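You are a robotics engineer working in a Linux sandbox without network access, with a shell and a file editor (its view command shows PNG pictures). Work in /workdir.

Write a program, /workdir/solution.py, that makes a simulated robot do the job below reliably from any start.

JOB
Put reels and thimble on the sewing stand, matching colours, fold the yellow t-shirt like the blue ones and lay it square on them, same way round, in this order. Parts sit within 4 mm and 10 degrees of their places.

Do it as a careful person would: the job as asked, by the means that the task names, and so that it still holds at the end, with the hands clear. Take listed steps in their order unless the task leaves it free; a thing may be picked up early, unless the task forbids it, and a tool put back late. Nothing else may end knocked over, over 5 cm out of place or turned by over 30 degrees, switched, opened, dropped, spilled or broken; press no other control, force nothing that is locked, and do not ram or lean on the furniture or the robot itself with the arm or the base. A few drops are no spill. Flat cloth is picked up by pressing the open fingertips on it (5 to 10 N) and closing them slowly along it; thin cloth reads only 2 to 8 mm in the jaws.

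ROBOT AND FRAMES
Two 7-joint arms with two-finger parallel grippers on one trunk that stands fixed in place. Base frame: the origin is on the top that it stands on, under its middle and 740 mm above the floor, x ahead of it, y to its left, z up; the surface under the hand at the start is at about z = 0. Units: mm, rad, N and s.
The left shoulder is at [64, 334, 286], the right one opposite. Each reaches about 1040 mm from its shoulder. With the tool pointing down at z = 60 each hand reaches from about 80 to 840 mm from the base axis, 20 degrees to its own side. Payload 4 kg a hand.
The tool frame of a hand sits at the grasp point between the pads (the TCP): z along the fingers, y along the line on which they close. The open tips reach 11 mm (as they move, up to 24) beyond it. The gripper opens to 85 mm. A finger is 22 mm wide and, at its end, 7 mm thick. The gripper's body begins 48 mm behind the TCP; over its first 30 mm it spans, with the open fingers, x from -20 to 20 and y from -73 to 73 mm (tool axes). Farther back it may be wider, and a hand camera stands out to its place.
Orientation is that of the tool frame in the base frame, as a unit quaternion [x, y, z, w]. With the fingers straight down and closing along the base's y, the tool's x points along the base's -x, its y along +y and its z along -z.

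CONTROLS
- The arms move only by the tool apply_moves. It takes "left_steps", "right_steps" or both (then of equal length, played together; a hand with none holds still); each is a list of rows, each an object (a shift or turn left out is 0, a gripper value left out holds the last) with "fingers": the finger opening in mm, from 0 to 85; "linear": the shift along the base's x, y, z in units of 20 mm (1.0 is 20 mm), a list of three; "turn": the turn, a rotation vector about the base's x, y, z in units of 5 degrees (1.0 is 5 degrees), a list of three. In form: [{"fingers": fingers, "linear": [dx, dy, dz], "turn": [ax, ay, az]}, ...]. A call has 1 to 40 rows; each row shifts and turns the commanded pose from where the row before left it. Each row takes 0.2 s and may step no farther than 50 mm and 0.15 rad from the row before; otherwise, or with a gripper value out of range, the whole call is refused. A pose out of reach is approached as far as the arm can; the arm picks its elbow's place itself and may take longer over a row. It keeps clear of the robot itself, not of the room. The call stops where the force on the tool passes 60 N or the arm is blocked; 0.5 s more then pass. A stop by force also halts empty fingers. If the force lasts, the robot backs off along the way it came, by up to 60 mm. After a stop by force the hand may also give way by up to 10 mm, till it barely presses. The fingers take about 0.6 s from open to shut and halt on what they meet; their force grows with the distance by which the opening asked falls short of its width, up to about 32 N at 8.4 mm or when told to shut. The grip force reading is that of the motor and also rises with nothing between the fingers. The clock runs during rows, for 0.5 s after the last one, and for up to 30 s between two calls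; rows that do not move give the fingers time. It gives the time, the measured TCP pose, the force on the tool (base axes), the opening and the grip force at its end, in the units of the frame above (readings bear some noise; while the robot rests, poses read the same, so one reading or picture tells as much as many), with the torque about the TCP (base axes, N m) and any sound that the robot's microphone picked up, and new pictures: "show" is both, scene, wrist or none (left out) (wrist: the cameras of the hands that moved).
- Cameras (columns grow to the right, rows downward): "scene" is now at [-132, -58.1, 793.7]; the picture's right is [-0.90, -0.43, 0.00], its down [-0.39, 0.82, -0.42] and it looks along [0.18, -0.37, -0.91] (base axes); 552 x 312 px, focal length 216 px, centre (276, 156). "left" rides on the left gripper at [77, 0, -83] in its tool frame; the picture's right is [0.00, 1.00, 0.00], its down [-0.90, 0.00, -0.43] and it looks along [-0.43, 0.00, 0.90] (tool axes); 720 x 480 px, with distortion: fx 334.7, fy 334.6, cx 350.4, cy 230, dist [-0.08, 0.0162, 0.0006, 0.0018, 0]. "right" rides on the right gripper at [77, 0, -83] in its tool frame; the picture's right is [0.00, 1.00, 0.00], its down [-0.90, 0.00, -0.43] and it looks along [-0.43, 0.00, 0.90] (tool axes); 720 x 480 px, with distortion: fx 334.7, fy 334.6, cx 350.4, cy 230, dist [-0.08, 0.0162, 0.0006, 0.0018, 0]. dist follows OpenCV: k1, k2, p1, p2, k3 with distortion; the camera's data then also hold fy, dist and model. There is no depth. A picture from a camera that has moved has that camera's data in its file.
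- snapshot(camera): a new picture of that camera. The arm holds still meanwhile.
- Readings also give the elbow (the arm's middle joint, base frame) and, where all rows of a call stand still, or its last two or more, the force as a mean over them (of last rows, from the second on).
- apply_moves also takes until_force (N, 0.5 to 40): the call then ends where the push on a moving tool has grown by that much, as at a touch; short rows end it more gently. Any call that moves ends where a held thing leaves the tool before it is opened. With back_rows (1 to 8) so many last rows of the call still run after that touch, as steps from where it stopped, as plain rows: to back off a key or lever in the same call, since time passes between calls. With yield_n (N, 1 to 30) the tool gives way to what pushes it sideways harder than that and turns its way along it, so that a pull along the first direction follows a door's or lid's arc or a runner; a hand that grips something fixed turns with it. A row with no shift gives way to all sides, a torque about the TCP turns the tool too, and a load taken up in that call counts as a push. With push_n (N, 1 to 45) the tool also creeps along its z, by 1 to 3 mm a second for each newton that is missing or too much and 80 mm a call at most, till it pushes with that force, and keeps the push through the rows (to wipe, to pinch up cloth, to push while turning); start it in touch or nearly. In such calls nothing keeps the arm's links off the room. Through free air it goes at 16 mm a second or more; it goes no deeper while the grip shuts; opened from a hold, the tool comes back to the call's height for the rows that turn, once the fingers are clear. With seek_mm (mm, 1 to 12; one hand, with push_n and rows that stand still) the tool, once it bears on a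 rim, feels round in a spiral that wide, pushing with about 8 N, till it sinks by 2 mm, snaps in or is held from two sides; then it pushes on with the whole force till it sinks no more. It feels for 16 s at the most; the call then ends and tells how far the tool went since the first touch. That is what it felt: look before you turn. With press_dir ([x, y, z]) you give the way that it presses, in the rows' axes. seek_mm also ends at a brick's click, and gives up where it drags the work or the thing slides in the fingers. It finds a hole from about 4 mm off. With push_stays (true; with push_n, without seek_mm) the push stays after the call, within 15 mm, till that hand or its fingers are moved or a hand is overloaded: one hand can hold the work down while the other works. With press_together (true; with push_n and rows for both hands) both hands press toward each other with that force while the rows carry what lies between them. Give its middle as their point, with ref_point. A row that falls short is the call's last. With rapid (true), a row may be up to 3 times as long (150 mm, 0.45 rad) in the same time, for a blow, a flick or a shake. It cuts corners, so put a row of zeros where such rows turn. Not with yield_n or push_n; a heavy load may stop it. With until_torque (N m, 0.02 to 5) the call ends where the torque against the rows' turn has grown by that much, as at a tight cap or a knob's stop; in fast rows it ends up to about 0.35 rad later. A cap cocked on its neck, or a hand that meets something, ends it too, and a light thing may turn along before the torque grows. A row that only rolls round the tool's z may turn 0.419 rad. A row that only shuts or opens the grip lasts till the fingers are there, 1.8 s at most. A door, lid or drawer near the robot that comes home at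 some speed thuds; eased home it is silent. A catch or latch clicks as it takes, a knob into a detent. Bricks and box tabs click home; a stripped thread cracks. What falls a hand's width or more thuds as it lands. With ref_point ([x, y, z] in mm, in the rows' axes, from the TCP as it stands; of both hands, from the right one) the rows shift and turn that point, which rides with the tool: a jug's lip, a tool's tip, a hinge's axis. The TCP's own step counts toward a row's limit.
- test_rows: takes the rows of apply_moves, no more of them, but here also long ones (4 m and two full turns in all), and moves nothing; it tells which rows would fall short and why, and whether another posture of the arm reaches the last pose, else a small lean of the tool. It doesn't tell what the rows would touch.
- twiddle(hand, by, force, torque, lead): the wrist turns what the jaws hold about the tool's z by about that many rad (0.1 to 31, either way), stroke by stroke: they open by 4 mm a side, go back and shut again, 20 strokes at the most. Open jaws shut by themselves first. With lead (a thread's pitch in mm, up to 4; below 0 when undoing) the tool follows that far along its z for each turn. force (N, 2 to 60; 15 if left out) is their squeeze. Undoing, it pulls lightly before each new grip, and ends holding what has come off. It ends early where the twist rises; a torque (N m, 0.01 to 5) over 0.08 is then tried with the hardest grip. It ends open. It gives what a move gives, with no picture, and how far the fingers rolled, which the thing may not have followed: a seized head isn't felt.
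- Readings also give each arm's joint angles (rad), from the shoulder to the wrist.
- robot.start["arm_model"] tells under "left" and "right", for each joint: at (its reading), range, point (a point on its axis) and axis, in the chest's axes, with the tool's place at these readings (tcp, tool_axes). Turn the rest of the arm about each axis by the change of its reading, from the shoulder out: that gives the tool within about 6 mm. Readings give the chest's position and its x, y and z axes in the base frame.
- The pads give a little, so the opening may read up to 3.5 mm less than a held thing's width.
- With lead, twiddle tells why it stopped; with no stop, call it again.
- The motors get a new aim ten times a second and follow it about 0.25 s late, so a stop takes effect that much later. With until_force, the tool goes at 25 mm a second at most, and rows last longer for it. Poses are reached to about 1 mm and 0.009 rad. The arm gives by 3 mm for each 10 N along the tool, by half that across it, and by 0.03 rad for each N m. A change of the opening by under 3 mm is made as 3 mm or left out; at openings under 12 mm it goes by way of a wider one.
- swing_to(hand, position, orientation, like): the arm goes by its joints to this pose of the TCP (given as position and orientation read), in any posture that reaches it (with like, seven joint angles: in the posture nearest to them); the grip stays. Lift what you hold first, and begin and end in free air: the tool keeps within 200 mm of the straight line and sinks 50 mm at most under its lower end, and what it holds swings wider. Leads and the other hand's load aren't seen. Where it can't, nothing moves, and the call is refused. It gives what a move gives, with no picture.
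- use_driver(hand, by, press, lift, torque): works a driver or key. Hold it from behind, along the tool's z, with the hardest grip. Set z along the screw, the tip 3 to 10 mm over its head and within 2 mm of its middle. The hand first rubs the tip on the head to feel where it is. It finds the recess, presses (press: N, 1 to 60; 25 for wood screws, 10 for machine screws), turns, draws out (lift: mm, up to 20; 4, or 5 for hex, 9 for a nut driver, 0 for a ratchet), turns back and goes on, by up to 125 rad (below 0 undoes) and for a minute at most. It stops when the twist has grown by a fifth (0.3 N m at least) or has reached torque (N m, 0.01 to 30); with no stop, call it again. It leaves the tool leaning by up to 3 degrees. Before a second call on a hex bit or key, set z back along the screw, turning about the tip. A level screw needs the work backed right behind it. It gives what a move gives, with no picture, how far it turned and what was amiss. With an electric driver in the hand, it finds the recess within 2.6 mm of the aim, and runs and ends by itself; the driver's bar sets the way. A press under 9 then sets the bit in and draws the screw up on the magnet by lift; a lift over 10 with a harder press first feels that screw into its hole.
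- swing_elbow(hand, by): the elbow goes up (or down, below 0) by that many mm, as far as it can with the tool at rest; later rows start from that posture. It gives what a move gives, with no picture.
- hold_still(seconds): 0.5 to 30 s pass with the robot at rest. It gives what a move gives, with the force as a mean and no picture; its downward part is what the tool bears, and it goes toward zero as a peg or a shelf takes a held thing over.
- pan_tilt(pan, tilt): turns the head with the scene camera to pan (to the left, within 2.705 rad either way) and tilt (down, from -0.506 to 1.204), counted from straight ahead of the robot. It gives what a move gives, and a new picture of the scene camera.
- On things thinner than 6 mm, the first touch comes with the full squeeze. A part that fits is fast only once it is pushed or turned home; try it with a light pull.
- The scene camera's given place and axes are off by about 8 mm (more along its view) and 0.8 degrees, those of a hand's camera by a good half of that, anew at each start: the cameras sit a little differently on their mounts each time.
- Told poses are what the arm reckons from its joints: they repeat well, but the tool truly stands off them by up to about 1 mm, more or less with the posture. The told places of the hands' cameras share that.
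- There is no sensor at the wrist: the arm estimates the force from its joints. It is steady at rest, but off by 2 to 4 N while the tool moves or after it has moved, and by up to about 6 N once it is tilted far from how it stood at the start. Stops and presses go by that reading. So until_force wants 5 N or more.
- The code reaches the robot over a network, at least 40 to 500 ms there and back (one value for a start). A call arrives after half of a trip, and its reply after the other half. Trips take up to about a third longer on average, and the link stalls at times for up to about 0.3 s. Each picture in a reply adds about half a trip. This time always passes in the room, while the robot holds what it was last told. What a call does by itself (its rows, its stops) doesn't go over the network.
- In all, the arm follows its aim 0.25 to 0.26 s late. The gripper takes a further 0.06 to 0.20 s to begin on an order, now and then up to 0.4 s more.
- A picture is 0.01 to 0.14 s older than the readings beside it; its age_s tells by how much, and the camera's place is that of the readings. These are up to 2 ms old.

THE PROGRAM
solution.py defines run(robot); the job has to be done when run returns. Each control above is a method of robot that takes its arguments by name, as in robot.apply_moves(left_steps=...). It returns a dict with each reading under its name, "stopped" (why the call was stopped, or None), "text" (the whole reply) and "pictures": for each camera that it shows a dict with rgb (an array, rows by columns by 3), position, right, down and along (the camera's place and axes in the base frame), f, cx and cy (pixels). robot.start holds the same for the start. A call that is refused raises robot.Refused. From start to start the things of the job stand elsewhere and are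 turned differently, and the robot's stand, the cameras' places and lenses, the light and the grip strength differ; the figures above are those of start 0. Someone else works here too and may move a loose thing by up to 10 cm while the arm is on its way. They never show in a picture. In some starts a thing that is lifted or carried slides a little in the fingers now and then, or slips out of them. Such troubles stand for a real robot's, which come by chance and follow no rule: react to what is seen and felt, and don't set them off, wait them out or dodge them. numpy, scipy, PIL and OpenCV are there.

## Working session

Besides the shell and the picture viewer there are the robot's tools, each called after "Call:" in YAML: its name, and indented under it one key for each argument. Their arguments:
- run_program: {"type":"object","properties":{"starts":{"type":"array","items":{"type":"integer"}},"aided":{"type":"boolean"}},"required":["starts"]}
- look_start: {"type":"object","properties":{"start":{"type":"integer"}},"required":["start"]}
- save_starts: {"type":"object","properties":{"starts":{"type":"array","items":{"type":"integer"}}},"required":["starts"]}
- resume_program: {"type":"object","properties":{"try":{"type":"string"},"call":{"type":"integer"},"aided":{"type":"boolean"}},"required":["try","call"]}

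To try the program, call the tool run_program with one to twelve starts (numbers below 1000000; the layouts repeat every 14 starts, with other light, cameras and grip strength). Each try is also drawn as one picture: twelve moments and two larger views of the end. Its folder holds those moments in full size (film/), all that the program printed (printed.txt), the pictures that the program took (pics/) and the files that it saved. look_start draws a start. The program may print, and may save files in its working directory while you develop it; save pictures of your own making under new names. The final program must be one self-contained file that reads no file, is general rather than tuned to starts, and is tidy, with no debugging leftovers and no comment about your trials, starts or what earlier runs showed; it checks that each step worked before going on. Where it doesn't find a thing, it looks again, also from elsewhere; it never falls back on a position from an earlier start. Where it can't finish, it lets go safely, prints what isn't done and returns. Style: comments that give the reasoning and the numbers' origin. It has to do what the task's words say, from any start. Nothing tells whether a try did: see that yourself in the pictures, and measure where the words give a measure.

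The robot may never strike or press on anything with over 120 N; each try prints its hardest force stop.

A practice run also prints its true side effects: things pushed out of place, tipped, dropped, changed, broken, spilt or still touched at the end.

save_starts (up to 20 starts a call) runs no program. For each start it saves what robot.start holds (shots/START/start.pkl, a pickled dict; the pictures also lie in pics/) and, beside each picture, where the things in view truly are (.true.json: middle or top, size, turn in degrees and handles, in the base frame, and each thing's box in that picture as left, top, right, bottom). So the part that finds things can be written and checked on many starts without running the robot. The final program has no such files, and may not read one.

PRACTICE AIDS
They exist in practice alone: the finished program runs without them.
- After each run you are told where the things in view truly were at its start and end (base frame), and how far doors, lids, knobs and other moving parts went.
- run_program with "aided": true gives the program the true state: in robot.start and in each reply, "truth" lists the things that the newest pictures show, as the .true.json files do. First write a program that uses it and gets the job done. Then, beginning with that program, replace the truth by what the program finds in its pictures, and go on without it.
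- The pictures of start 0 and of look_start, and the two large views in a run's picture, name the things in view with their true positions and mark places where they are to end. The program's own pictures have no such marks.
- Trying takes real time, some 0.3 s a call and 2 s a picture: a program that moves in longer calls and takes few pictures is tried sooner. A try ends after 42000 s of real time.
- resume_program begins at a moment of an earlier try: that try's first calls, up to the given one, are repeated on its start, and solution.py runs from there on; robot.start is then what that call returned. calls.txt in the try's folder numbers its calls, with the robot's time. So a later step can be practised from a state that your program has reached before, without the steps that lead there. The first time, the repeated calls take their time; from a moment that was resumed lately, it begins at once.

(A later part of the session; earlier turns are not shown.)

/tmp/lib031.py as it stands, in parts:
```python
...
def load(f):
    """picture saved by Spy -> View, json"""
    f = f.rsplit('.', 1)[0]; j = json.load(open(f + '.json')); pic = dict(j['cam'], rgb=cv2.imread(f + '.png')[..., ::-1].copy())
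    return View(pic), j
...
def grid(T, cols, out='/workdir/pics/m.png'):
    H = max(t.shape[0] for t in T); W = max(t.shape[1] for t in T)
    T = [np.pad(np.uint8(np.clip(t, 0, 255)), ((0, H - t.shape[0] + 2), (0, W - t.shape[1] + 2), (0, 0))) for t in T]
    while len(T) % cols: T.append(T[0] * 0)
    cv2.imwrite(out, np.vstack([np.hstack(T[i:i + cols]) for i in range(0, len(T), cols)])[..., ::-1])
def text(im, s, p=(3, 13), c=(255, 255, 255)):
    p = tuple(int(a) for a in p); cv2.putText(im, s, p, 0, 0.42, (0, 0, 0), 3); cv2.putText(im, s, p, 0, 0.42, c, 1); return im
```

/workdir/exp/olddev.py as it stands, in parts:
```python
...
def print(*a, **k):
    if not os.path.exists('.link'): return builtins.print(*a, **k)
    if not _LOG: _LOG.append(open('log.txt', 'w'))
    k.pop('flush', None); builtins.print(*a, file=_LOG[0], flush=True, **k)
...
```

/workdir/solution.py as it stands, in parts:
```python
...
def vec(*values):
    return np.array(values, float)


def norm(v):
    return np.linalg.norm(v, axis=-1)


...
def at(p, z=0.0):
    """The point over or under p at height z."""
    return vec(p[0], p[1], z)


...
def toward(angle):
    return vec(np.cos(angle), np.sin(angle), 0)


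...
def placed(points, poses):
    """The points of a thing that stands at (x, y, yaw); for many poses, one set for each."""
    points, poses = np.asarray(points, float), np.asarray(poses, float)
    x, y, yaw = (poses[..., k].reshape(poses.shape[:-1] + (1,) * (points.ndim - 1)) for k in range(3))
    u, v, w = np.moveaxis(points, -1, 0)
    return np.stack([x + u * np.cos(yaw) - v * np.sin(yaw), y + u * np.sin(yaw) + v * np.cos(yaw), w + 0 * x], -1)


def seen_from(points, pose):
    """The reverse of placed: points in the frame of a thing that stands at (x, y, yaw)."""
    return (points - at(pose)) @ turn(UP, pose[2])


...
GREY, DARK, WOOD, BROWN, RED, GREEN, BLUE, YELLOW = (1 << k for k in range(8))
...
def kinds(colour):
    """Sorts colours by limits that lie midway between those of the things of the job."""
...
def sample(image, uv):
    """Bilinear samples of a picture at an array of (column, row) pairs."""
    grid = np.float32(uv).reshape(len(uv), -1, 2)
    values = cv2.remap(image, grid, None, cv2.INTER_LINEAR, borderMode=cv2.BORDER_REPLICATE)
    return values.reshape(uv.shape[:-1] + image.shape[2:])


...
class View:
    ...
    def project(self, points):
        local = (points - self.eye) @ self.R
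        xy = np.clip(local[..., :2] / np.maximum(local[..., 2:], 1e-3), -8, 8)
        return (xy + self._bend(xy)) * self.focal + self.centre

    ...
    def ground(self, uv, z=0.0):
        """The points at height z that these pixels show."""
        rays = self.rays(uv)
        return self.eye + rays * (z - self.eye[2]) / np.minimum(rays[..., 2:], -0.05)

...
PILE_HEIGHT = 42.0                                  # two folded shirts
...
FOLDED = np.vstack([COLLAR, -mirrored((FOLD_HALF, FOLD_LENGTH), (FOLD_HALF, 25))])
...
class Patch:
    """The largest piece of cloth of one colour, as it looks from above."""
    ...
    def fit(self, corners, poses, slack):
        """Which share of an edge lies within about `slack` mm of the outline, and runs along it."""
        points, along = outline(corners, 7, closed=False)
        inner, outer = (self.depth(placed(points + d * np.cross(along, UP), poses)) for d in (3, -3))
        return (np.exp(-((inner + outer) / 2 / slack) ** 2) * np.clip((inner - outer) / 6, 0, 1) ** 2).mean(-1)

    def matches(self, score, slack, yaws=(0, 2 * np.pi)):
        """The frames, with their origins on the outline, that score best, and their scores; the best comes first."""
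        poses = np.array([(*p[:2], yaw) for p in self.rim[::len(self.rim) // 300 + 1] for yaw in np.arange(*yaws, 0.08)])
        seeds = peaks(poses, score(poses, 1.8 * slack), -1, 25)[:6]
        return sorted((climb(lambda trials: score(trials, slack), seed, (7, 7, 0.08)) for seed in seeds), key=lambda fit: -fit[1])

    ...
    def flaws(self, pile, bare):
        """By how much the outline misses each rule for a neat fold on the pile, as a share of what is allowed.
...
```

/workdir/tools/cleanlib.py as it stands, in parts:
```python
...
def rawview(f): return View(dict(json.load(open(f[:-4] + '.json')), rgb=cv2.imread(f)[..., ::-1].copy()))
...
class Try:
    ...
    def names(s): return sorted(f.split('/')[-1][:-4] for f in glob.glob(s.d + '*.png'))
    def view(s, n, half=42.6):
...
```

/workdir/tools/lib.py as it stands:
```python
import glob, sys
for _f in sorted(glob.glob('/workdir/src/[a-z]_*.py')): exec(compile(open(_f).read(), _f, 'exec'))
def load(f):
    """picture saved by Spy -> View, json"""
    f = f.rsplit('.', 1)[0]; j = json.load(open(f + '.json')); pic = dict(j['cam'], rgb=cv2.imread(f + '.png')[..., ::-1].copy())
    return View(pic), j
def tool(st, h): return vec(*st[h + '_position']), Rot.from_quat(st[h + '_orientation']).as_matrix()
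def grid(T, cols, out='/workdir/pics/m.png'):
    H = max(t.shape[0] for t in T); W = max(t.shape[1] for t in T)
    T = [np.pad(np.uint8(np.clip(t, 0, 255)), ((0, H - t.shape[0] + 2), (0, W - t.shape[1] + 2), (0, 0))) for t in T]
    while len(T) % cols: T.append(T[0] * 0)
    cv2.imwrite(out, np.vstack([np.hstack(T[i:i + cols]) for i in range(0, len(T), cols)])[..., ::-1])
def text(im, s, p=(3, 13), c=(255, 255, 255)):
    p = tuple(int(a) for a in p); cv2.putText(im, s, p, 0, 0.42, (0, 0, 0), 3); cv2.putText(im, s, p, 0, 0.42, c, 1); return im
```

Call:
run_program:
  starts: [1100,1101,1102,1103,1104,1105,1106,1107,1108,1109]

```text
start 1100: the program ran to its end; ended at 532 s after 180 calls; force stops 0; side effects: none; picture: runs/040_start1100/film.png
truly, at the start (base frame, mm): sewing stand middle [44.0, -689.0, 31.0], turned 105.0 degrees; green thread reel middle [279.0, -743.0, 19.0], turned -140.0 degrees; blue thread reel middle [247.0, -568.0, 19.0], turned 169.0 degrees; red thread reel middle [344.0, -604.0, 19.0], turned 172.0 degrees; white thread reel middle [298.0, -666.0, 19.0], turned -40.0 degrees; brass thimble middle [391.0, -542.0, 12.0], turned -123.0 degrees; yellow t-shirt middle [231.0, -303.0, 33.0], its own corners (two of the hem, then the upper outer ends) [[247.0, -367.0, 2.0], [256.0, -335.0, 1.0], [191.0, -239.0, 1.0], [280.0, -370.0, 1.0]], the middle of its top edge [211.0, -355.0, 30.0], 21% lying open; leaflet middle [-184.0, -598.0, 133.0], turned 88.0 degrees; folded blue t-shirt middle [221.0, 66.0, 31.0], turned 76.0 degrees; folded blue t-shirt middle [225.0, 75.0, 10.0], turned 73.0 degrees
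truly, at the end (base frame, mm): sewing stand middle [42.0, -693.0, 31.0], turned 102.0 degrees; green thread reel middle [5.0, -671.0, 35.0], turned -160.0 degrees; blue thread reel middle [18.0, -729.0, 35.0], turned 112.0 degrees; red thread reel middle [78.0, -717.0, 35.0], turned 110.0 degrees; white thread reel middle [65.0, -658.0, 35.0], turned -85.0 degrees; brass thimble middle [42.0, -694.0, 56.0], turned 169.0 degrees; yellow t-shirt middle [238.0, 64.0, 54.0], its own corners (two of the hem, then the upper outer ends) [[170.0, 95.0, 52.0], [159.0, 110.0, 43.0], [228.0, 64.0, 53.0], [225.0, 134.0, 43.0]], the middle of its top edge [124.0, 83.0, 43.0], 28% lying open; leaflet middle [-184.0, -598.0, 133.0], turned 88.0 degrees; folded blue t-shirt middle [221.0, 66.0, 31.0], turned 76.0 degrees

start 1101: the program ran to its end; ended at 546 s after 176 calls; force stops 0; side effects: none; picture: runs/040_start1101/film.png
truly, at the start (base frame, mm): sewing stand middle [122.0, -562.0, 31.0], turned 94.0 degrees; green thread reel middle [297.0, -531.0, 19.0], turned 175.0 degrees; blue thread reel middle [355.0, -482.0, 19.0], turned 116.0 degrees; red thread reel middle [406.0, -682.0, 19.0], turned 169.0 degrees; white thread reel middle [397.0, -800.0, 19.0], turned 21.0 degrees; brass thimble middle [485.0, -548.0, 12.0], turned -42.0 degrees; yellow t-shirt middle [354.0, -326.0, 33.0], its own corners (two of the hem, then the upper outer ends) [[364.0, -392.0, 2.0], [376.0, -361.0, 1.0], [321.0, -259.0, 1.0], [397.0, -397.0, 1.0]], the middle of its top edge [329.0, -377.0, 31.0], 21% lying open; folded blue t-shirt middle [330.0, -2.0, 31.0], turned 69.0 degrees; folded blue t-shirt middle [336.0, 1.0, 10.0], turned 66.0 degrees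; leaflet middle [-81.0, -668.0, 133.0], turned 90.0 degrees
truly, at the end (base frame, mm): sewing stand middle [123.0, -563.0, 31.0], turned 94.0 degrees; green thread reel middle [91.0, -536.0, 35.0], turned 129.0 degrees; blue thread reel middle [96.0, -596.0, 35.0], turned 68.0 degrees; red thread reel middle [157.0, -592.0, 35.0], turned 144.0 degrees; white thread reel middle [152.0, -531.0, 35.0], turned -113.0 degrees; brass thimble middle [124.0, -563.0, 56.0], turned -86.0 degrees; yellow t-shirt middle [343.0, 0.0, 53.0], its own corners (two of the hem, then the upper outer ends) [[247.0, 22.0, 43.0], [249.0, 62.0, 43.0], [331.0, -12.0, 55.0], [340.0, 59.0, 42.0]], the middle of its top edge [240.0, 42.0, 54.0], 28% lying open; leaflet middle [-81.0, -668.0, 133.0], turned 90.0 degrees

start 1102: the program ran to its end; ended at 2688 s after 742 calls; force stops 0; side effects: none; picture: runs/040_start1102/film.png
truly, at the start (base frame, mm): sewing stand middle [0.0, -161.0, 31.0], turned -16.0 degrees; green thread reel middle [281.0, -194.0, 19.0], turned -172.0 degrees; blue thread reel middle [221.0, -69.0, 19.0], turned -158.0 degrees; red thread reel middle [326.0, -99.0, 19.0], turned 149.0 degrees; white thread reel middle [199.0, -220.0, 19.0], turned 93.0 degrees; brass thimble middle [241.0, -116.0, 12.0], turned -89.0 degrees; yellow t-shirt middle [201.0, 144.0, 33.0], its own corners (two of the hem, then the upper outer ends) [[221.0, 81.0, 2.0], [228.0, 114.0, 1.0], [157.0, 205.0, 1.0], [254.0, 81.0, 1.0]], the middle of its top edge [184.0, 90.0, 30.0], 21% lying open
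truly, at the end (base frame, mm): sewing stand middle [-1.0, -157.0, 31.0], turned -16.0 degrees; green thread reel middle [37.0, -136.0, 35.0], turned 157.0 degrees; blue thread reel middle [-22.0, -120.0, 35.0], turned 180.0 degrees; red thread reel middle [-39.0, -178.0, 35.0], turned 126.0 degrees; white thread reel middle [19.0, -196.0, 35.0], turned 21.0 degrees; brass thimble middle [-2.0, -157.0, 56.0], turned -111.0 degrees; yellow t-shirt middle [82.0, 569.0, 53.0], its own corners (two of the hem, then the upper outer ends) [[-28.0, 585.0, 43.0], [9.0, 612.0, 43.0], [44.0, 521.0, 43.0], [66.0, 630.0, 51.0]], the middle of its top edge [-17.0, 622.0, 45.0], 27% lying open; leaflet middle [-229.0, -164.0, 133.0], turned 94.0 degrees; folded blue t-shirt middle [72.0, 570.0, 31.0], turned 67.0 degrees; folded blue t-shirt middle [85.0, 563.0, 10.0], turned 68.0 degrees

start 1103: the program ran to its end; ended at 1203 s after 412 calls; force stops 0; side effects: none; picture: runs/040_start1103/film.png
truly, at the start (base frame, mm): sewing stand middle [48.0, -580.0, 31.0], turned 123.0 degrees; green thread reel middle [203.0, -631.0, 19.0], turned 12.0 degrees; blue thread reel middle [342.0, -648.0, 19.0], turned -122.0 degrees; red thread reel middle [292.0, -544.0, 19.0], turned 81.0 degrees; white thread reel middle [325.0, -398.0, 19.0], turned 80.0 degrees; brass thimble middle [268.0, -712.0, 12.0], turned -122.0 degrees; yellow t-shirt middle [142.0, -153.0, 33.0], its own corners (two of the hem, then the upper outer ends) [[130.0, -218.0, 2.0], [151.0, -193.0, 1.0], [133.0, -79.0, 1.0], [158.0, -234.0, 1.0]], the middle of its top edge [102.0, -192.0, 31.0], 20% lying open; leaflet middle [-221.0, -606.0, 133.0], turned 89.0 degrees
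truly, at the end (base frame, mm): sewing stand middle [48.0, -577.0, 31.0], turned 123.0 degrees; green thread reel middle [6.0, -568.0, 35.0], turned -33.0 degrees; blue thread reel middle [39.0, -619.0, 35.0], turned -158.0 degrees; red thread reel middle [89.0, -586.0, 35.0], turned 35.0 degrees; white thread reel middle [56.0, -535.0, 35.0], turned 23.0 degrees; brass thimble middle [47.0, -577.0, 56.0], turned -151.0 degrees; yellow t-shirt middle [217.0, 97.0, 52.0], its own corners (two of the hem, then the upper outer ends) [[127.0, 119.0, 43.0], [131.0, 129.0, 43.0], [196.0, 80.0, 50.0], [196.0, 171.0, 43.0]], the middle of its top edge [104.0, 79.0, 43.0], 27% lying open; leaflet middle [-221.0, -606.0, 133.0], turned 89.0 degrees; folded blue t-shirt middle [200.0, 92.0, 31.0], turned 95.0 degrees

start 1104: the program ran to its end; ended at 1115 s after 348 calls; force stops 0; side effects: none; picture: runs/040_start1104/film.png
truly, at the start (base frame, mm): sewing stand middle [170.0, -626.0, 31.0], turned 168.0 degrees; green thread reel middle [382.0, -561.0, 19.0], turned 84.0 degrees; blue thread reel middle [403.0, -806.0, 19.0], turned 110.0 degrees; red thread reel middle [430.0, -678.0, 19.0], turned 91.0 degrees; white thread reel middle [322.0, -534.0, 19.0], turned -66.0 degrees; brass thimble middle [426.0, -447.0, 12.0], turned -107.0 degrees; yellow t-shirt middle [256.0, -331.0, 33.0], its own corners (two of the hem, then the upper outer ends) [[281.0, -392.0, 2.0], [286.0, -359.0, 1.0], [208.0, -274.0, 1.0], [314.0, -390.0, 1.0]], the middle of its top edge [244.0, -386.0, 31.0], 21% lying open; leaflet middle [-32.0, -609.0, 133.0], turned 87.0 degrees; folded blue t-shirt middle [222.0, 43.0, 31.0], turned 123.0 degrees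; folded blue t-shirt middle [219.0, 54.0, 10.0], turned 121.0 degrees
truly, at the end (base frame, mm): sewing stand middle [170.0, -625.0, 31.0], turned 168.0 degrees; green thread reel middle [134.0, -648.0, 35.0], turned 39.0 degrees; blue thread reel middle [194.0, -661.0, 35.0], turned 91.0 degrees; red thread reel middle [206.0, -601.0, 35.0], turned 90.0 degrees; white thread reel middle [147.0, -589.0, 35.0], turned -90.0 degrees; brass thimble middle [171.0, -625.0, 56.0], turned -152.0 degrees; yellow t-shirt middle [227.0, 54.0, 53.0], its own corners (two of the hem, then the upper outer ends) [[146.0, -19.0, 43.0], [143.0, 21.0, 43.0], [244.0, 39.0, 43.0], [176.0, 80.0, 55.0]], the middle of its top edge [139.0, -15.0, 58.0], 28% lying open; leaflet middle [-32.0, -609.0, 133.0], turned 87.0 degrees; folded blue t-shirt middle [222.0, 43.0, 31.0], turned 123.0 degrees; folded blue t-shirt middle [219.0, 54.0, 10.0], turned 121.0 degrees

start 1105: the program ran to its end; ended at 906 s after 290 calls; force stops 0; side effects: none; picture: runs/040_start1105/film.png
truly, at the start (base frame, mm): sewing stand middle [124.0, -625.0, 31.0], turned 120.0 degrees; green thread reel middle [440.0, -459.0, 19.0], turned -105.0 degrees; blue thread reel middle [497.0, -673.0, 19.0], turned -74.0 degrees; red thread reel middle [270.0, -578.0, 19.0], turned -141.0 degrees; white thread reel middle [355.0, -401.0, 19.0], turned 82.0 degrees; brass thimble middle [452.0, -632.0, 12.0], turned -95.0 degrees; yellow t-shirt middle [230.0, -243.0, 33.0], its own corners (two of the hem, then the upper outer ends) [[204.0, -304.0, 2.0], [231.0, -284.0, 1.0], [237.0, -169.0, 1.0], [228.0, -326.0, 1.0]], the middle of its top edge [182.0, -273.0, 31.0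], 21% lying open; folded blue t-shirt middle [316.0, -3.0, 31.0], turned 76.0 degrees; folded blue t-shirt middle [320.0, 6.0, 10.0], turned 73.0 degrees
truly, at the end (base frame, mm): sewing stand middle [123.0, -622.0, 31.0], turned 118.0 degrees; green thread reel middle [81.0, -610.0, 35.0], turned -151.0 degrees; blue thread reel middle [111.0, -663.0, 35.0], turned -113.0 degrees; red thread reel middle [164.0, -635.0, 35.0], turned -165.0 degrees; white thread reel middle [137.0, -581.0, 35.0], turned 36.0 degrees; brass thimble middle [124.0, -621.0, 56.0], turned -126.0 degrees; yellow t-shirt middle [330.0, 2.0, 53.0], its own corners (two of the hem, then the upper outer ends) [[243.0, 65.0, 43.0], [246.0, 63.0, 45.0], [322.0, -42.0, 51.0], [309.0, 87.0, 43.0]], the middle of its top edge [217.0, 20.0, 59.0], 26% lying open; leaflet middle [-95.0, -652.0, 133.0], turned 89.0 degrees

start 1106: the program ran to its end; ended at 1836 s after 560 calls; force stops 0; side effects: none; picture: runs/040_start1106/film.png
truly, at the start (base frame, mm): sewing stand middle [76.0, -673.0, 31.0], turned 161.0 degrees; green thread reel middle [327.0, -704.0, 19.0], turned -4.0 degrees; blue thread reel middle [381.0, -575.0, 19.0], turned -59.0 degrees; red thread reel middle [173.0, -440.0, 19.0], turned -121.0 degrees; white thread reel middle [402.0, -435.0, 19.0], turned -100.0 degrees; brass thimble middle [328.0, -450.0, 12.0], turned 49.0 degrees; yellow t-shirt middle [205.0, -246.0, 33.0], its own corners (two of the hem, then the upper outer ends) [[183.0, -308.0, 2.0], [208.0, -286.0, 1.0], [206.0, -171.0, 1.0], [209.0, -329.0, 1.0]], the middle of its top edge [159.0, -279.0, 30.0], 21% lying open; leaflet middle [-140.0, -614.0, 133.0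], turned 87.0 degrees; folded blue t-shirt middle [307.0, 64.0, 31.0], turned 69.0 degrees; folded blue t-shirt middle [312.0, 68.0, 10.0], turned 66.0 degrees
truly, at the end (base frame, mm): sewing stand middle [76.0, -674.0, 31.0], turned 161.0 degrees; green thread reel middle [36.0, -692.0, 35.0], turned -49.0 degrees; blue thread reel middle [94.0, -712.0, 35.0], turned -114.0 degrees; red thread reel middle [115.0, -655.0, 35.0], turned -112.0 degrees; white thread reel middle [57.0, -634.0, 35.0], turned -156.0 degrees; brass thimble middle [76.0, -674.0, 56.0], turned -22.0 degrees; yellow t-shirt middle [320.0, 58.0, 53.0], its own corners (two of the hem, then the upper outer ends) [[222.0, 100.0, 43.0], [239.0, 130.0, 43.0], [308.0, 43.0, 51.0], [322.0, 120.0, 43.0]], the middle of its top edge [223.0, 98.0, 60.0], 28% lying open; leaflet middle [-140.0, -614.0, 133.0], turned 87.0 degrees; folded blue t-shirt middle [307.0, 64.0, 31.0], turned 69.0 degrees; folded blue t-shirt middle [312.0, 68.0, 10.0], turned 66.0 degrees

start 1107: the program ran to its end; ended at 391 s after 146 calls; force stops 0; side effects: none; picture: runs/040_start1107/film.png
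truly, at the start (base frame, mm): sewing stand middle [282.0, -581.0, 31.0], turned -64.0 degrees; green thread reel middle [447.0, -422.0, 19.0], turned 62.0 degrees; blue thread reel middle [315.0, -786.0, 19.0], turned 93.0 degrees; red thread reel middle [443.0, -778.0, 19.0], turned 87.0 degrees; white thread reel middle [356.0, -716.0, 19.0], turned -21.0 degrees; yellow t-shirt middle [345.0, -308.0, 33.0], its own corners (two of the hem, then the upper outer ends) [[338.0, -374.0, 2.0], [358.0, -347.0, 1.0], [329.0, -235.0, 1.0], [368.0, -388.0, 1.0]], the middle of its top edge [308.0, -351.0, 30.0], 21% lying open; leaflet middle [-80.0, -657.0, 133.0], turned 88.0 degrees; folded blue t-shirt middle [317.0, 47.0, 31.0], turned 82.0 degrees; folded blue t-shirt middle [319.0, 61.0, 10.0], turned 80.0 degrees
truly, at the end (base frame, mm): sewing stand middle [282.0, -581.0, 31.0], turned -64.0 degrees; green thread reel middle [323.0, -595.0, 35.0], turned 23.0 degrees; blue thread reel middle [297.0, -541.0, 35.0], turned 90.0 degrees; red thread reel middle [242.0, -567.0, 35.0], turned 87.0 degrees; white thread reel middle [268.0, -622.0, 35.0], turned -23.0 degrees; brass thimble middle [282.0, -581.0, 56.0], turned 67.0 degrees; yellow t-shirt middle [324.0, 46.0, 53.0], its own corners (two of the hem, then the upper outer ends) [[225.0, 41.0, 43.0], [227.0, 86.0, 43.0], [299.0, 2.0, 50.0], [303.0, 96.0, 43.0]], the middle of its top edge [217.0, 70.0, 47.0], 28% lying open; folded blue t-shirt middle [317.0, 47.0, 31.0], turned 82.0 degrees; leaflet middle [-80.0, -657.0, 133.0], turned 88.0 degrees; folded blue t-shirt middle [319.0, 61.0, 10.0], turned 80.0 degrees

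start 1108: the program ran to its end; ended at 1314 s after 373 calls; force stops 0; side effects: none; picture: runs/040_start1108/film.png
truly, at the start (base frame, mm): sewing stand middle [153.0, -624.0, 31.0], turned 89.0 degrees; green thread reel middle [256.0, -412.0, 19.0], turned -67.0 degrees; blue thread reel middle [310.0, -438.0, 19.0], turned -79.0 degrees; red thread reel middle [265.0, -666.0, 19.0], turned 176.0 degrees; white thread reel middle [407.0, -468.0, 19.0], turned -24.0 degrees; brass thimble middle [314.0, -604.0, 12.0], turned 59.0 degrees; yellow t-shirt middle [270.0, -225.0, 33.0], its own corners (two of the hem, then the upper outer ends) [[281.0, -291.0, 2.0], [293.0, -260.0, 1.0], [236.0, -159.0, 1.0], [314.0, -296.0, 1.0]], the middle of its top edge [246.0, -276.0, 30.0], 21% lying open; leaflet middle [-61.0, -624.0, 133.0], turned 98.0 degrees; folded blue t-shirt middle [282.0, 69.0, 31.0], turned 105.0 degrees; folded blue t-shirt middle [279.0, 71.0, 10.0], turned 102.0 degrees
truly, at the end (base frame, mm): sewing stand middle [153.0, -624.0, 31.0], turned 89.0 degrees; green thread reel middle [122.0, -594.0, 35.0], turned -112.0 degrees; blue thread reel middle [122.0, -654.0, 35.0], turned -147.0 degrees; red thread reel middle [182.0, -655.0, 35.0], turned -179.0 degrees; white thread reel middle [184.0, -594.0, 35.0], turned -91.0 degrees; brass thimble middle [153.0, -624.0, 56.0], turned 37.0 degrees; yellow t-shirt middle [293.0, 74.0, 53.0], its own corners (two of the hem, then the upper outer ends) [[198.0, 53.0, 43.0], [181.0, 87.0, 43.0], [287.0, 44.0, 47.0], [263.0, 111.0, 54.0]], the middle of its top edge [190.0, 41.0, 51.0], 28% lying open; leaflet middle [-61.0, -624.0, 133.0], turned 98.0 degrees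; folded blue t-shirt middle [282.0, 69.0, 31.0], turned 105.0 degrees; folded blue t-shirt middle [279.0, 71.0, 10.0], turned 102.0 degrees

start 1109: the program ran to its end; ended at 1257 s after 410 calls; force stops 0; side effects: none; picture: runs/040_start1109/film.png
truly, at the start (base frame, mm): sewing stand middle [186.0, -593.0, 31.0], turned 161.0 degrees; green thread reel middle [411.0, -551.0, 19.0], turned -38.0 degrees; blue thread reel middle [421.0, -492.0, 19.0], turned -7.0 degrees; red thread reel middle [402.0, -640.0, 19.0], turned 117.0 degrees; white thread reel middle [457.0, -701.0, 19.0], turned -160.0 degrees; brass thimble middle [238.0, -359.0, 12.0], turned 71.0 degrees; yellow t-shirt middle [249.0, -243.0, 33.0], its own corners (two of the hem, then the upper outer ends) [[267.0, -307.0, 2.0], [275.0, -275.0, 1.0], [208.0, -181.0, 1.0], [300.0, -309.0, 1.0]], the middle of its top edge [230.0, -296.0, 30.0], 21% lying open; folded blue t-shirt middle [231.0, -18.0, 31.0], turned 84.0 degrees; folded blue t-shirt middle [234.0, -4.0, 10.0], turned 81.0 degrees
truly, at the end (base frame, mm): sewing stand middle [187.0, -593.0, 31.0], turned 161.0 degrees; green thread reel middle [147.0, -612.0, 35.0], turned -96.0 degrees; blue thread reel middle [205.0, -632.0, 35.0], turned -44.0 degrees; red thread reel middle [226.0, -575.0, 35.0], turned 112.0 degrees; white thread reel middle [168.0, -555.0, 35.0], turned 179.0 degrees; brass thimble middle [186.0, -593.0, 56.0], turned -176.0 degrees; yellow t-shirt middle [246.0, -15.0, 52.0], its own corners (two of the hem, then the upper outer ends) [[176.0, 41.0, 43.0], [156.0, 72.0, 48.0], [236.0, -47.0, 51.0], [218.0, 69.0, 43.0]], the middle of its top edge [133.0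, -11.0, 44.0], 27% lying open; leaflet middle [-73.0, -654.0, 133.0], turned 88.0 degrees
```

```bash
cd /workdir; cmp solution.py runs/040_start1100/solution.py && echo same; wc -c runs/040_*/printed.txt | tail -1
cat > /tmp/chk2.py <<'EOF'
exec(open('/workdir/tools/cleanlib.py').read())
E = {
1100: ((42,-693,102),(5,-671),(18,-729),(78,-717),(65,-658),(42,-694),(238,64),(221,66,76)),
1101: ((123,-563,94),(91,-536),(96,-596),(157,-592),(152,-531),(124,-563),(343,0),(330,-2,69)),
1102: ((-1,-157,-16),(37,-136),(-22,-120),(-39,-178),(19,-196),(-2,-157),(82,569),(72,570,67)),
1103: ((48,-577,123),(6,-568),(39,-619),(89,-586),(56,-535),(47,-577),(217,97),(200,92,95)),
1104: ((170,-625,168),(134,-648),(194,-661),(206,-601),(147,-589),(171,-625),(227,54),(222,43,123)),
1105: ((123,-622,118),(81,-610),(111,-663),(164,-635),(137,-581),(124,-621),(330,2),(316,-3,76)),
1106: ((76,-674,161),(36,-692),(94,-712),(115,-655),(57,-634),(76,-674),(320,58),(307,64,69)),
1107: ((282,-581,-64),(323,-595),(297,-541),(242,-567),(268,-622),(282,-581),(324,46),(317,47,82)),
1108: ((153,-624,89),(122,-594),(122,-654),(182,-655),(184,-594),(153,-624),(293,74),(282,69,105)),
1109: ((187,-593,161),(147,-612),(205,-632),(226,-575),(168,-555),(186,-593),(246,-15),(231,-18,84))}
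OUT = []; log = lambda *a: OUT.append(a); T = []
for n, e in list(E.items())[int(sys.argv[1]):int(sys.argv[1]) + 5]:
    s = e[0]; seats = [np.array(s[:2]) + 42.4 * toward(np.radians(s[2] + 45 + 90 * k))[:2] for k in range(4)] + [np.array(s[:2])]
    t = Try(f'040_start{n}'); N = [x for x in t.names() if 'scene' not in x]; J = {x: json.load(open(t.d + x + '.json')) for x in N}
    seq = ''
    for x in N:
        p = vec(*J[x]['position']); q = vec(*s[:2], 16); d = norm(p - q)
        seq += 'C' if abs(d - 260) < 22 and norm(at(p - q)) < 110 else 'i' if norm(at(p - q)) < 150 and 165 < p[2] < 235 else 'p' if p[2] < 200 else 'l' if p[2] < 330 else '.'
    print(n, 'parts off', np.round([norm(np.array(p) - q) for p, q in zip(e[1:6], seats)], 1), seq)
    k = next((k for k in range(len(N) - 3, 0, -1) if 440 < J[N[k]]['position'][2] < 475 and (rawview(t.d + N[k] + '.png').kinds[60:330, 170:550] == BLUE).sum() > 14000), None)
    if k is None: print('no bare'); continue
    b, v = t.view(N[k]), t.view(N[k + 2])
    c = b.ground(np.argwhere(b.kinds[60:330, 170:550] == BLUE).mean(0)[::-1] + (170, 60), 38)
    B = Patch([b], c, BLUE, PILE_HEIGHT - 4); pose, sc = B.matches(lambda *t: B.fit(FOLDED, *t), 4)[0]
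    try:
        fl = Patch([v], c, YELLOW, PILE_HEIGHT + 14).flaws(pose, B); er = OUT[-1][1]
        print('    ', N[k], N[k + 2], 'of', N[-1], 'edges', er, 'size', np.round(er[2:] - er[:2]), 'out', OUT[-1][2], 'corner %.0f sq %.0f tuck %.1f' % (fl['corners'] * 25, fl['square'] * 16, fl['tucks'] * 9), max(fl, key=fl.get), '%.2f' % max(fl.values()))
    except Trouble as x: print(x)
    pts = placed(np.dstack([*np.meshgrid(np.arange(-130, 130, 1.), np.arange(40, -240, -1.))] + [np.full((280, 260), 56)]), pose)
    im = np.uint8(np.clip(sample(v.rgb * (130 / np.median(v.rgb[np.abs(v.colour).max(2) < .1], 0)).astype(np.float32), v.project(pts)), 0, 255)).copy()
    for p in seen_from(B.rim, pose)[::3]: cv2.circle(im, (int(p[0] + 130), int(40 - p[1])), 0, (0, 255, 255), -1)
    T.append(text(im, str(n)))
grid(T, 5, f'/tmp/h{sys.argv[1]}.png')
EOF
timeout 25 python3 /tmp/chk2.py 5 > /tmp/h5.txt 2>&1 & timeout 25 python3 /tmp/chk2.py 0; wait; cat /tmp/h5.txt; python3 -c "
import cv2, numpy as np
cv2.imwrite('/workdir/pics/m.png', np.vstack([cv2.imread(f'/tmp/h{k}.png') for k in (0, 5)]))"
```

```text
same
0 total
1100 parts off [1.8 1.  1.  0.6 1. ] ........llpipipipipiC...llll..ll......p.....C
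     179_left 219_left of 220_right edges [-2.4 -7.8  4.8 -0.4] size [7. 7.] out [ 3.9  4.8  2.8 13.8] corner 6 sq 14 tuck 5.5 square 0.90
1101 parts off [0.8 1.3 2.3 1.2 1. ] ........lllpipipipCllpipiC...llll....ll...........C
     184_right 216_right of 217_right edges [ 1.8 -2.5  6.6  2. ] size [5. 4.] out [2.3 3.3 4.9 8.7] corner 5 sq 10 tuck 5.0 square 0.64
1102 parts off [1.  0.5 1.  2.  1. ] ........lllpipipipipClllpiC.....lllll.....llll..p..p.......llll..........p..ll....ll......p.......llll....pll......p......llll....ll..pll....ll......p.......llll....ll......pll........llll....ll..p.......C
     771_left 803_left of 815_right edges [ 1.9 -4.3  3.5 -3.6] size [2. 1.] out [ 1.4  5.3  3.4 12.8] corner 12 sq 8 tuck 7.4 tucks 0.82
1103 parts off [0.6 0.6 0.5 1.  1. ] ........llpipipipipiC...llll..ll....ll......pll....ll......pllll....ll....ll....llll....ll......pll......p......p...C
     431_left 469_left of 470_right edges [-0.4 -6.3  2.8 -2.2] size [3. 4.] out [ 1.8  7.3  2.6 13.5] corner 6 sq 10 tuck 4.7 square 0.65
1104 parts off [0.5 1.  1.  0.5 1. ] ........llpipipCllpipipiC...llll....ll....ll........llll....ll............llll....ll...........C
     370_left 400_left of 401_right edges [-3.2  0.2  4.7  3.5] size [8. 3.] out [2.9 3.5 4.6 9.5] corner 11 sq 13 tuck 8.3 creases 1.13
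1105 parts off [1.5 0.6 0.8 1.7 1.4] ........llllpipipipipiC...llll....l.......llll....ll....ll....ll.........C
     308_right 340_right of 341_right edges [ 8.2 -3.4 -1.   6.4] size [-9. 10.] out [ 2.1  6.6  2.7 13. ] corner 11 sq 6 tuck 4.8 size 0.89
1106 parts off [2.  0.6 1.  1.9 0. ] ........lllpppipipipiC...llll..ll..ll..ll..ll..ll..ll......ll..llll..ll...........llll......ll....ll......ll....ll......llll.......C
     588_left 621_left of 622_right edges [ 2.4 -5.7  3.7  2.6] size [1. 8.] out [3.  2.3 1.9 5.1] corner 6 sq 7 tuck 3.5 creases 0.52
1107 parts off [0.9 1.2 0.2 0.9 0. ] ........lllpipipipipiC...llll..l.....C
     145_left 181_left of 182_right edges [-4.  -0.8  1.3 -1.4] size [ 5. -1.] out [2.5 3.5 2.1 6.8] corner 7 sq 10 tuck 4.7 square 0.64
1108 parts off [1.6 0.7 0.7 0.7 0. ] ........llpipipipipiC...llll....ll....ll........ll....ll........ll..llll..ll..........llll.......C
     400_left 429_left of 430_right edges [-4.4 -4.4  6.2 -4.7] size [11. -0.] out [2.5 5.4 3.8 8.9] corner 8 sq 15 tuck 3.6 square 0.95
1109 parts off [1.9 1.1 1.1 0.4 1. ] ........llpipCllpipipipiC...llll....llll....ll....llll....ll....llll....ll....llll....ll......l.......llll....ll.......C
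     433_right 466_right of 467_right edges [ 5.8 -4.5  2.8 -2.7] size [-3.  2.] out [ 2.3  3.4  2.5 18.9] corner 10 sq 10 tuck 4.4 sticking out 0.74
```

View /workdir/pics/m.png

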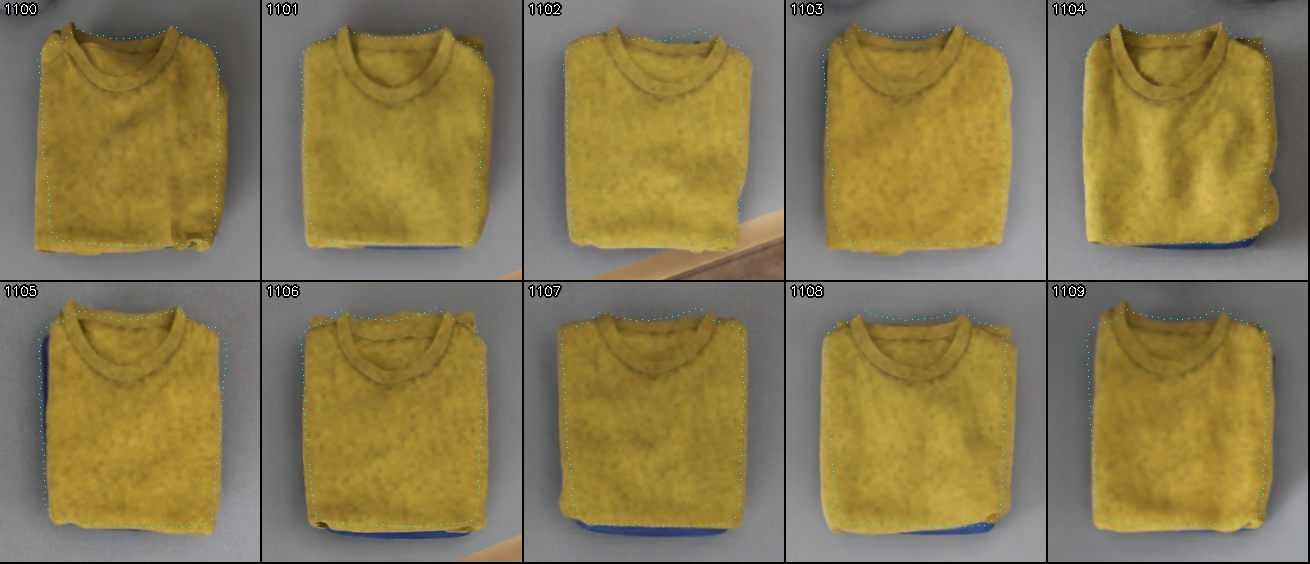

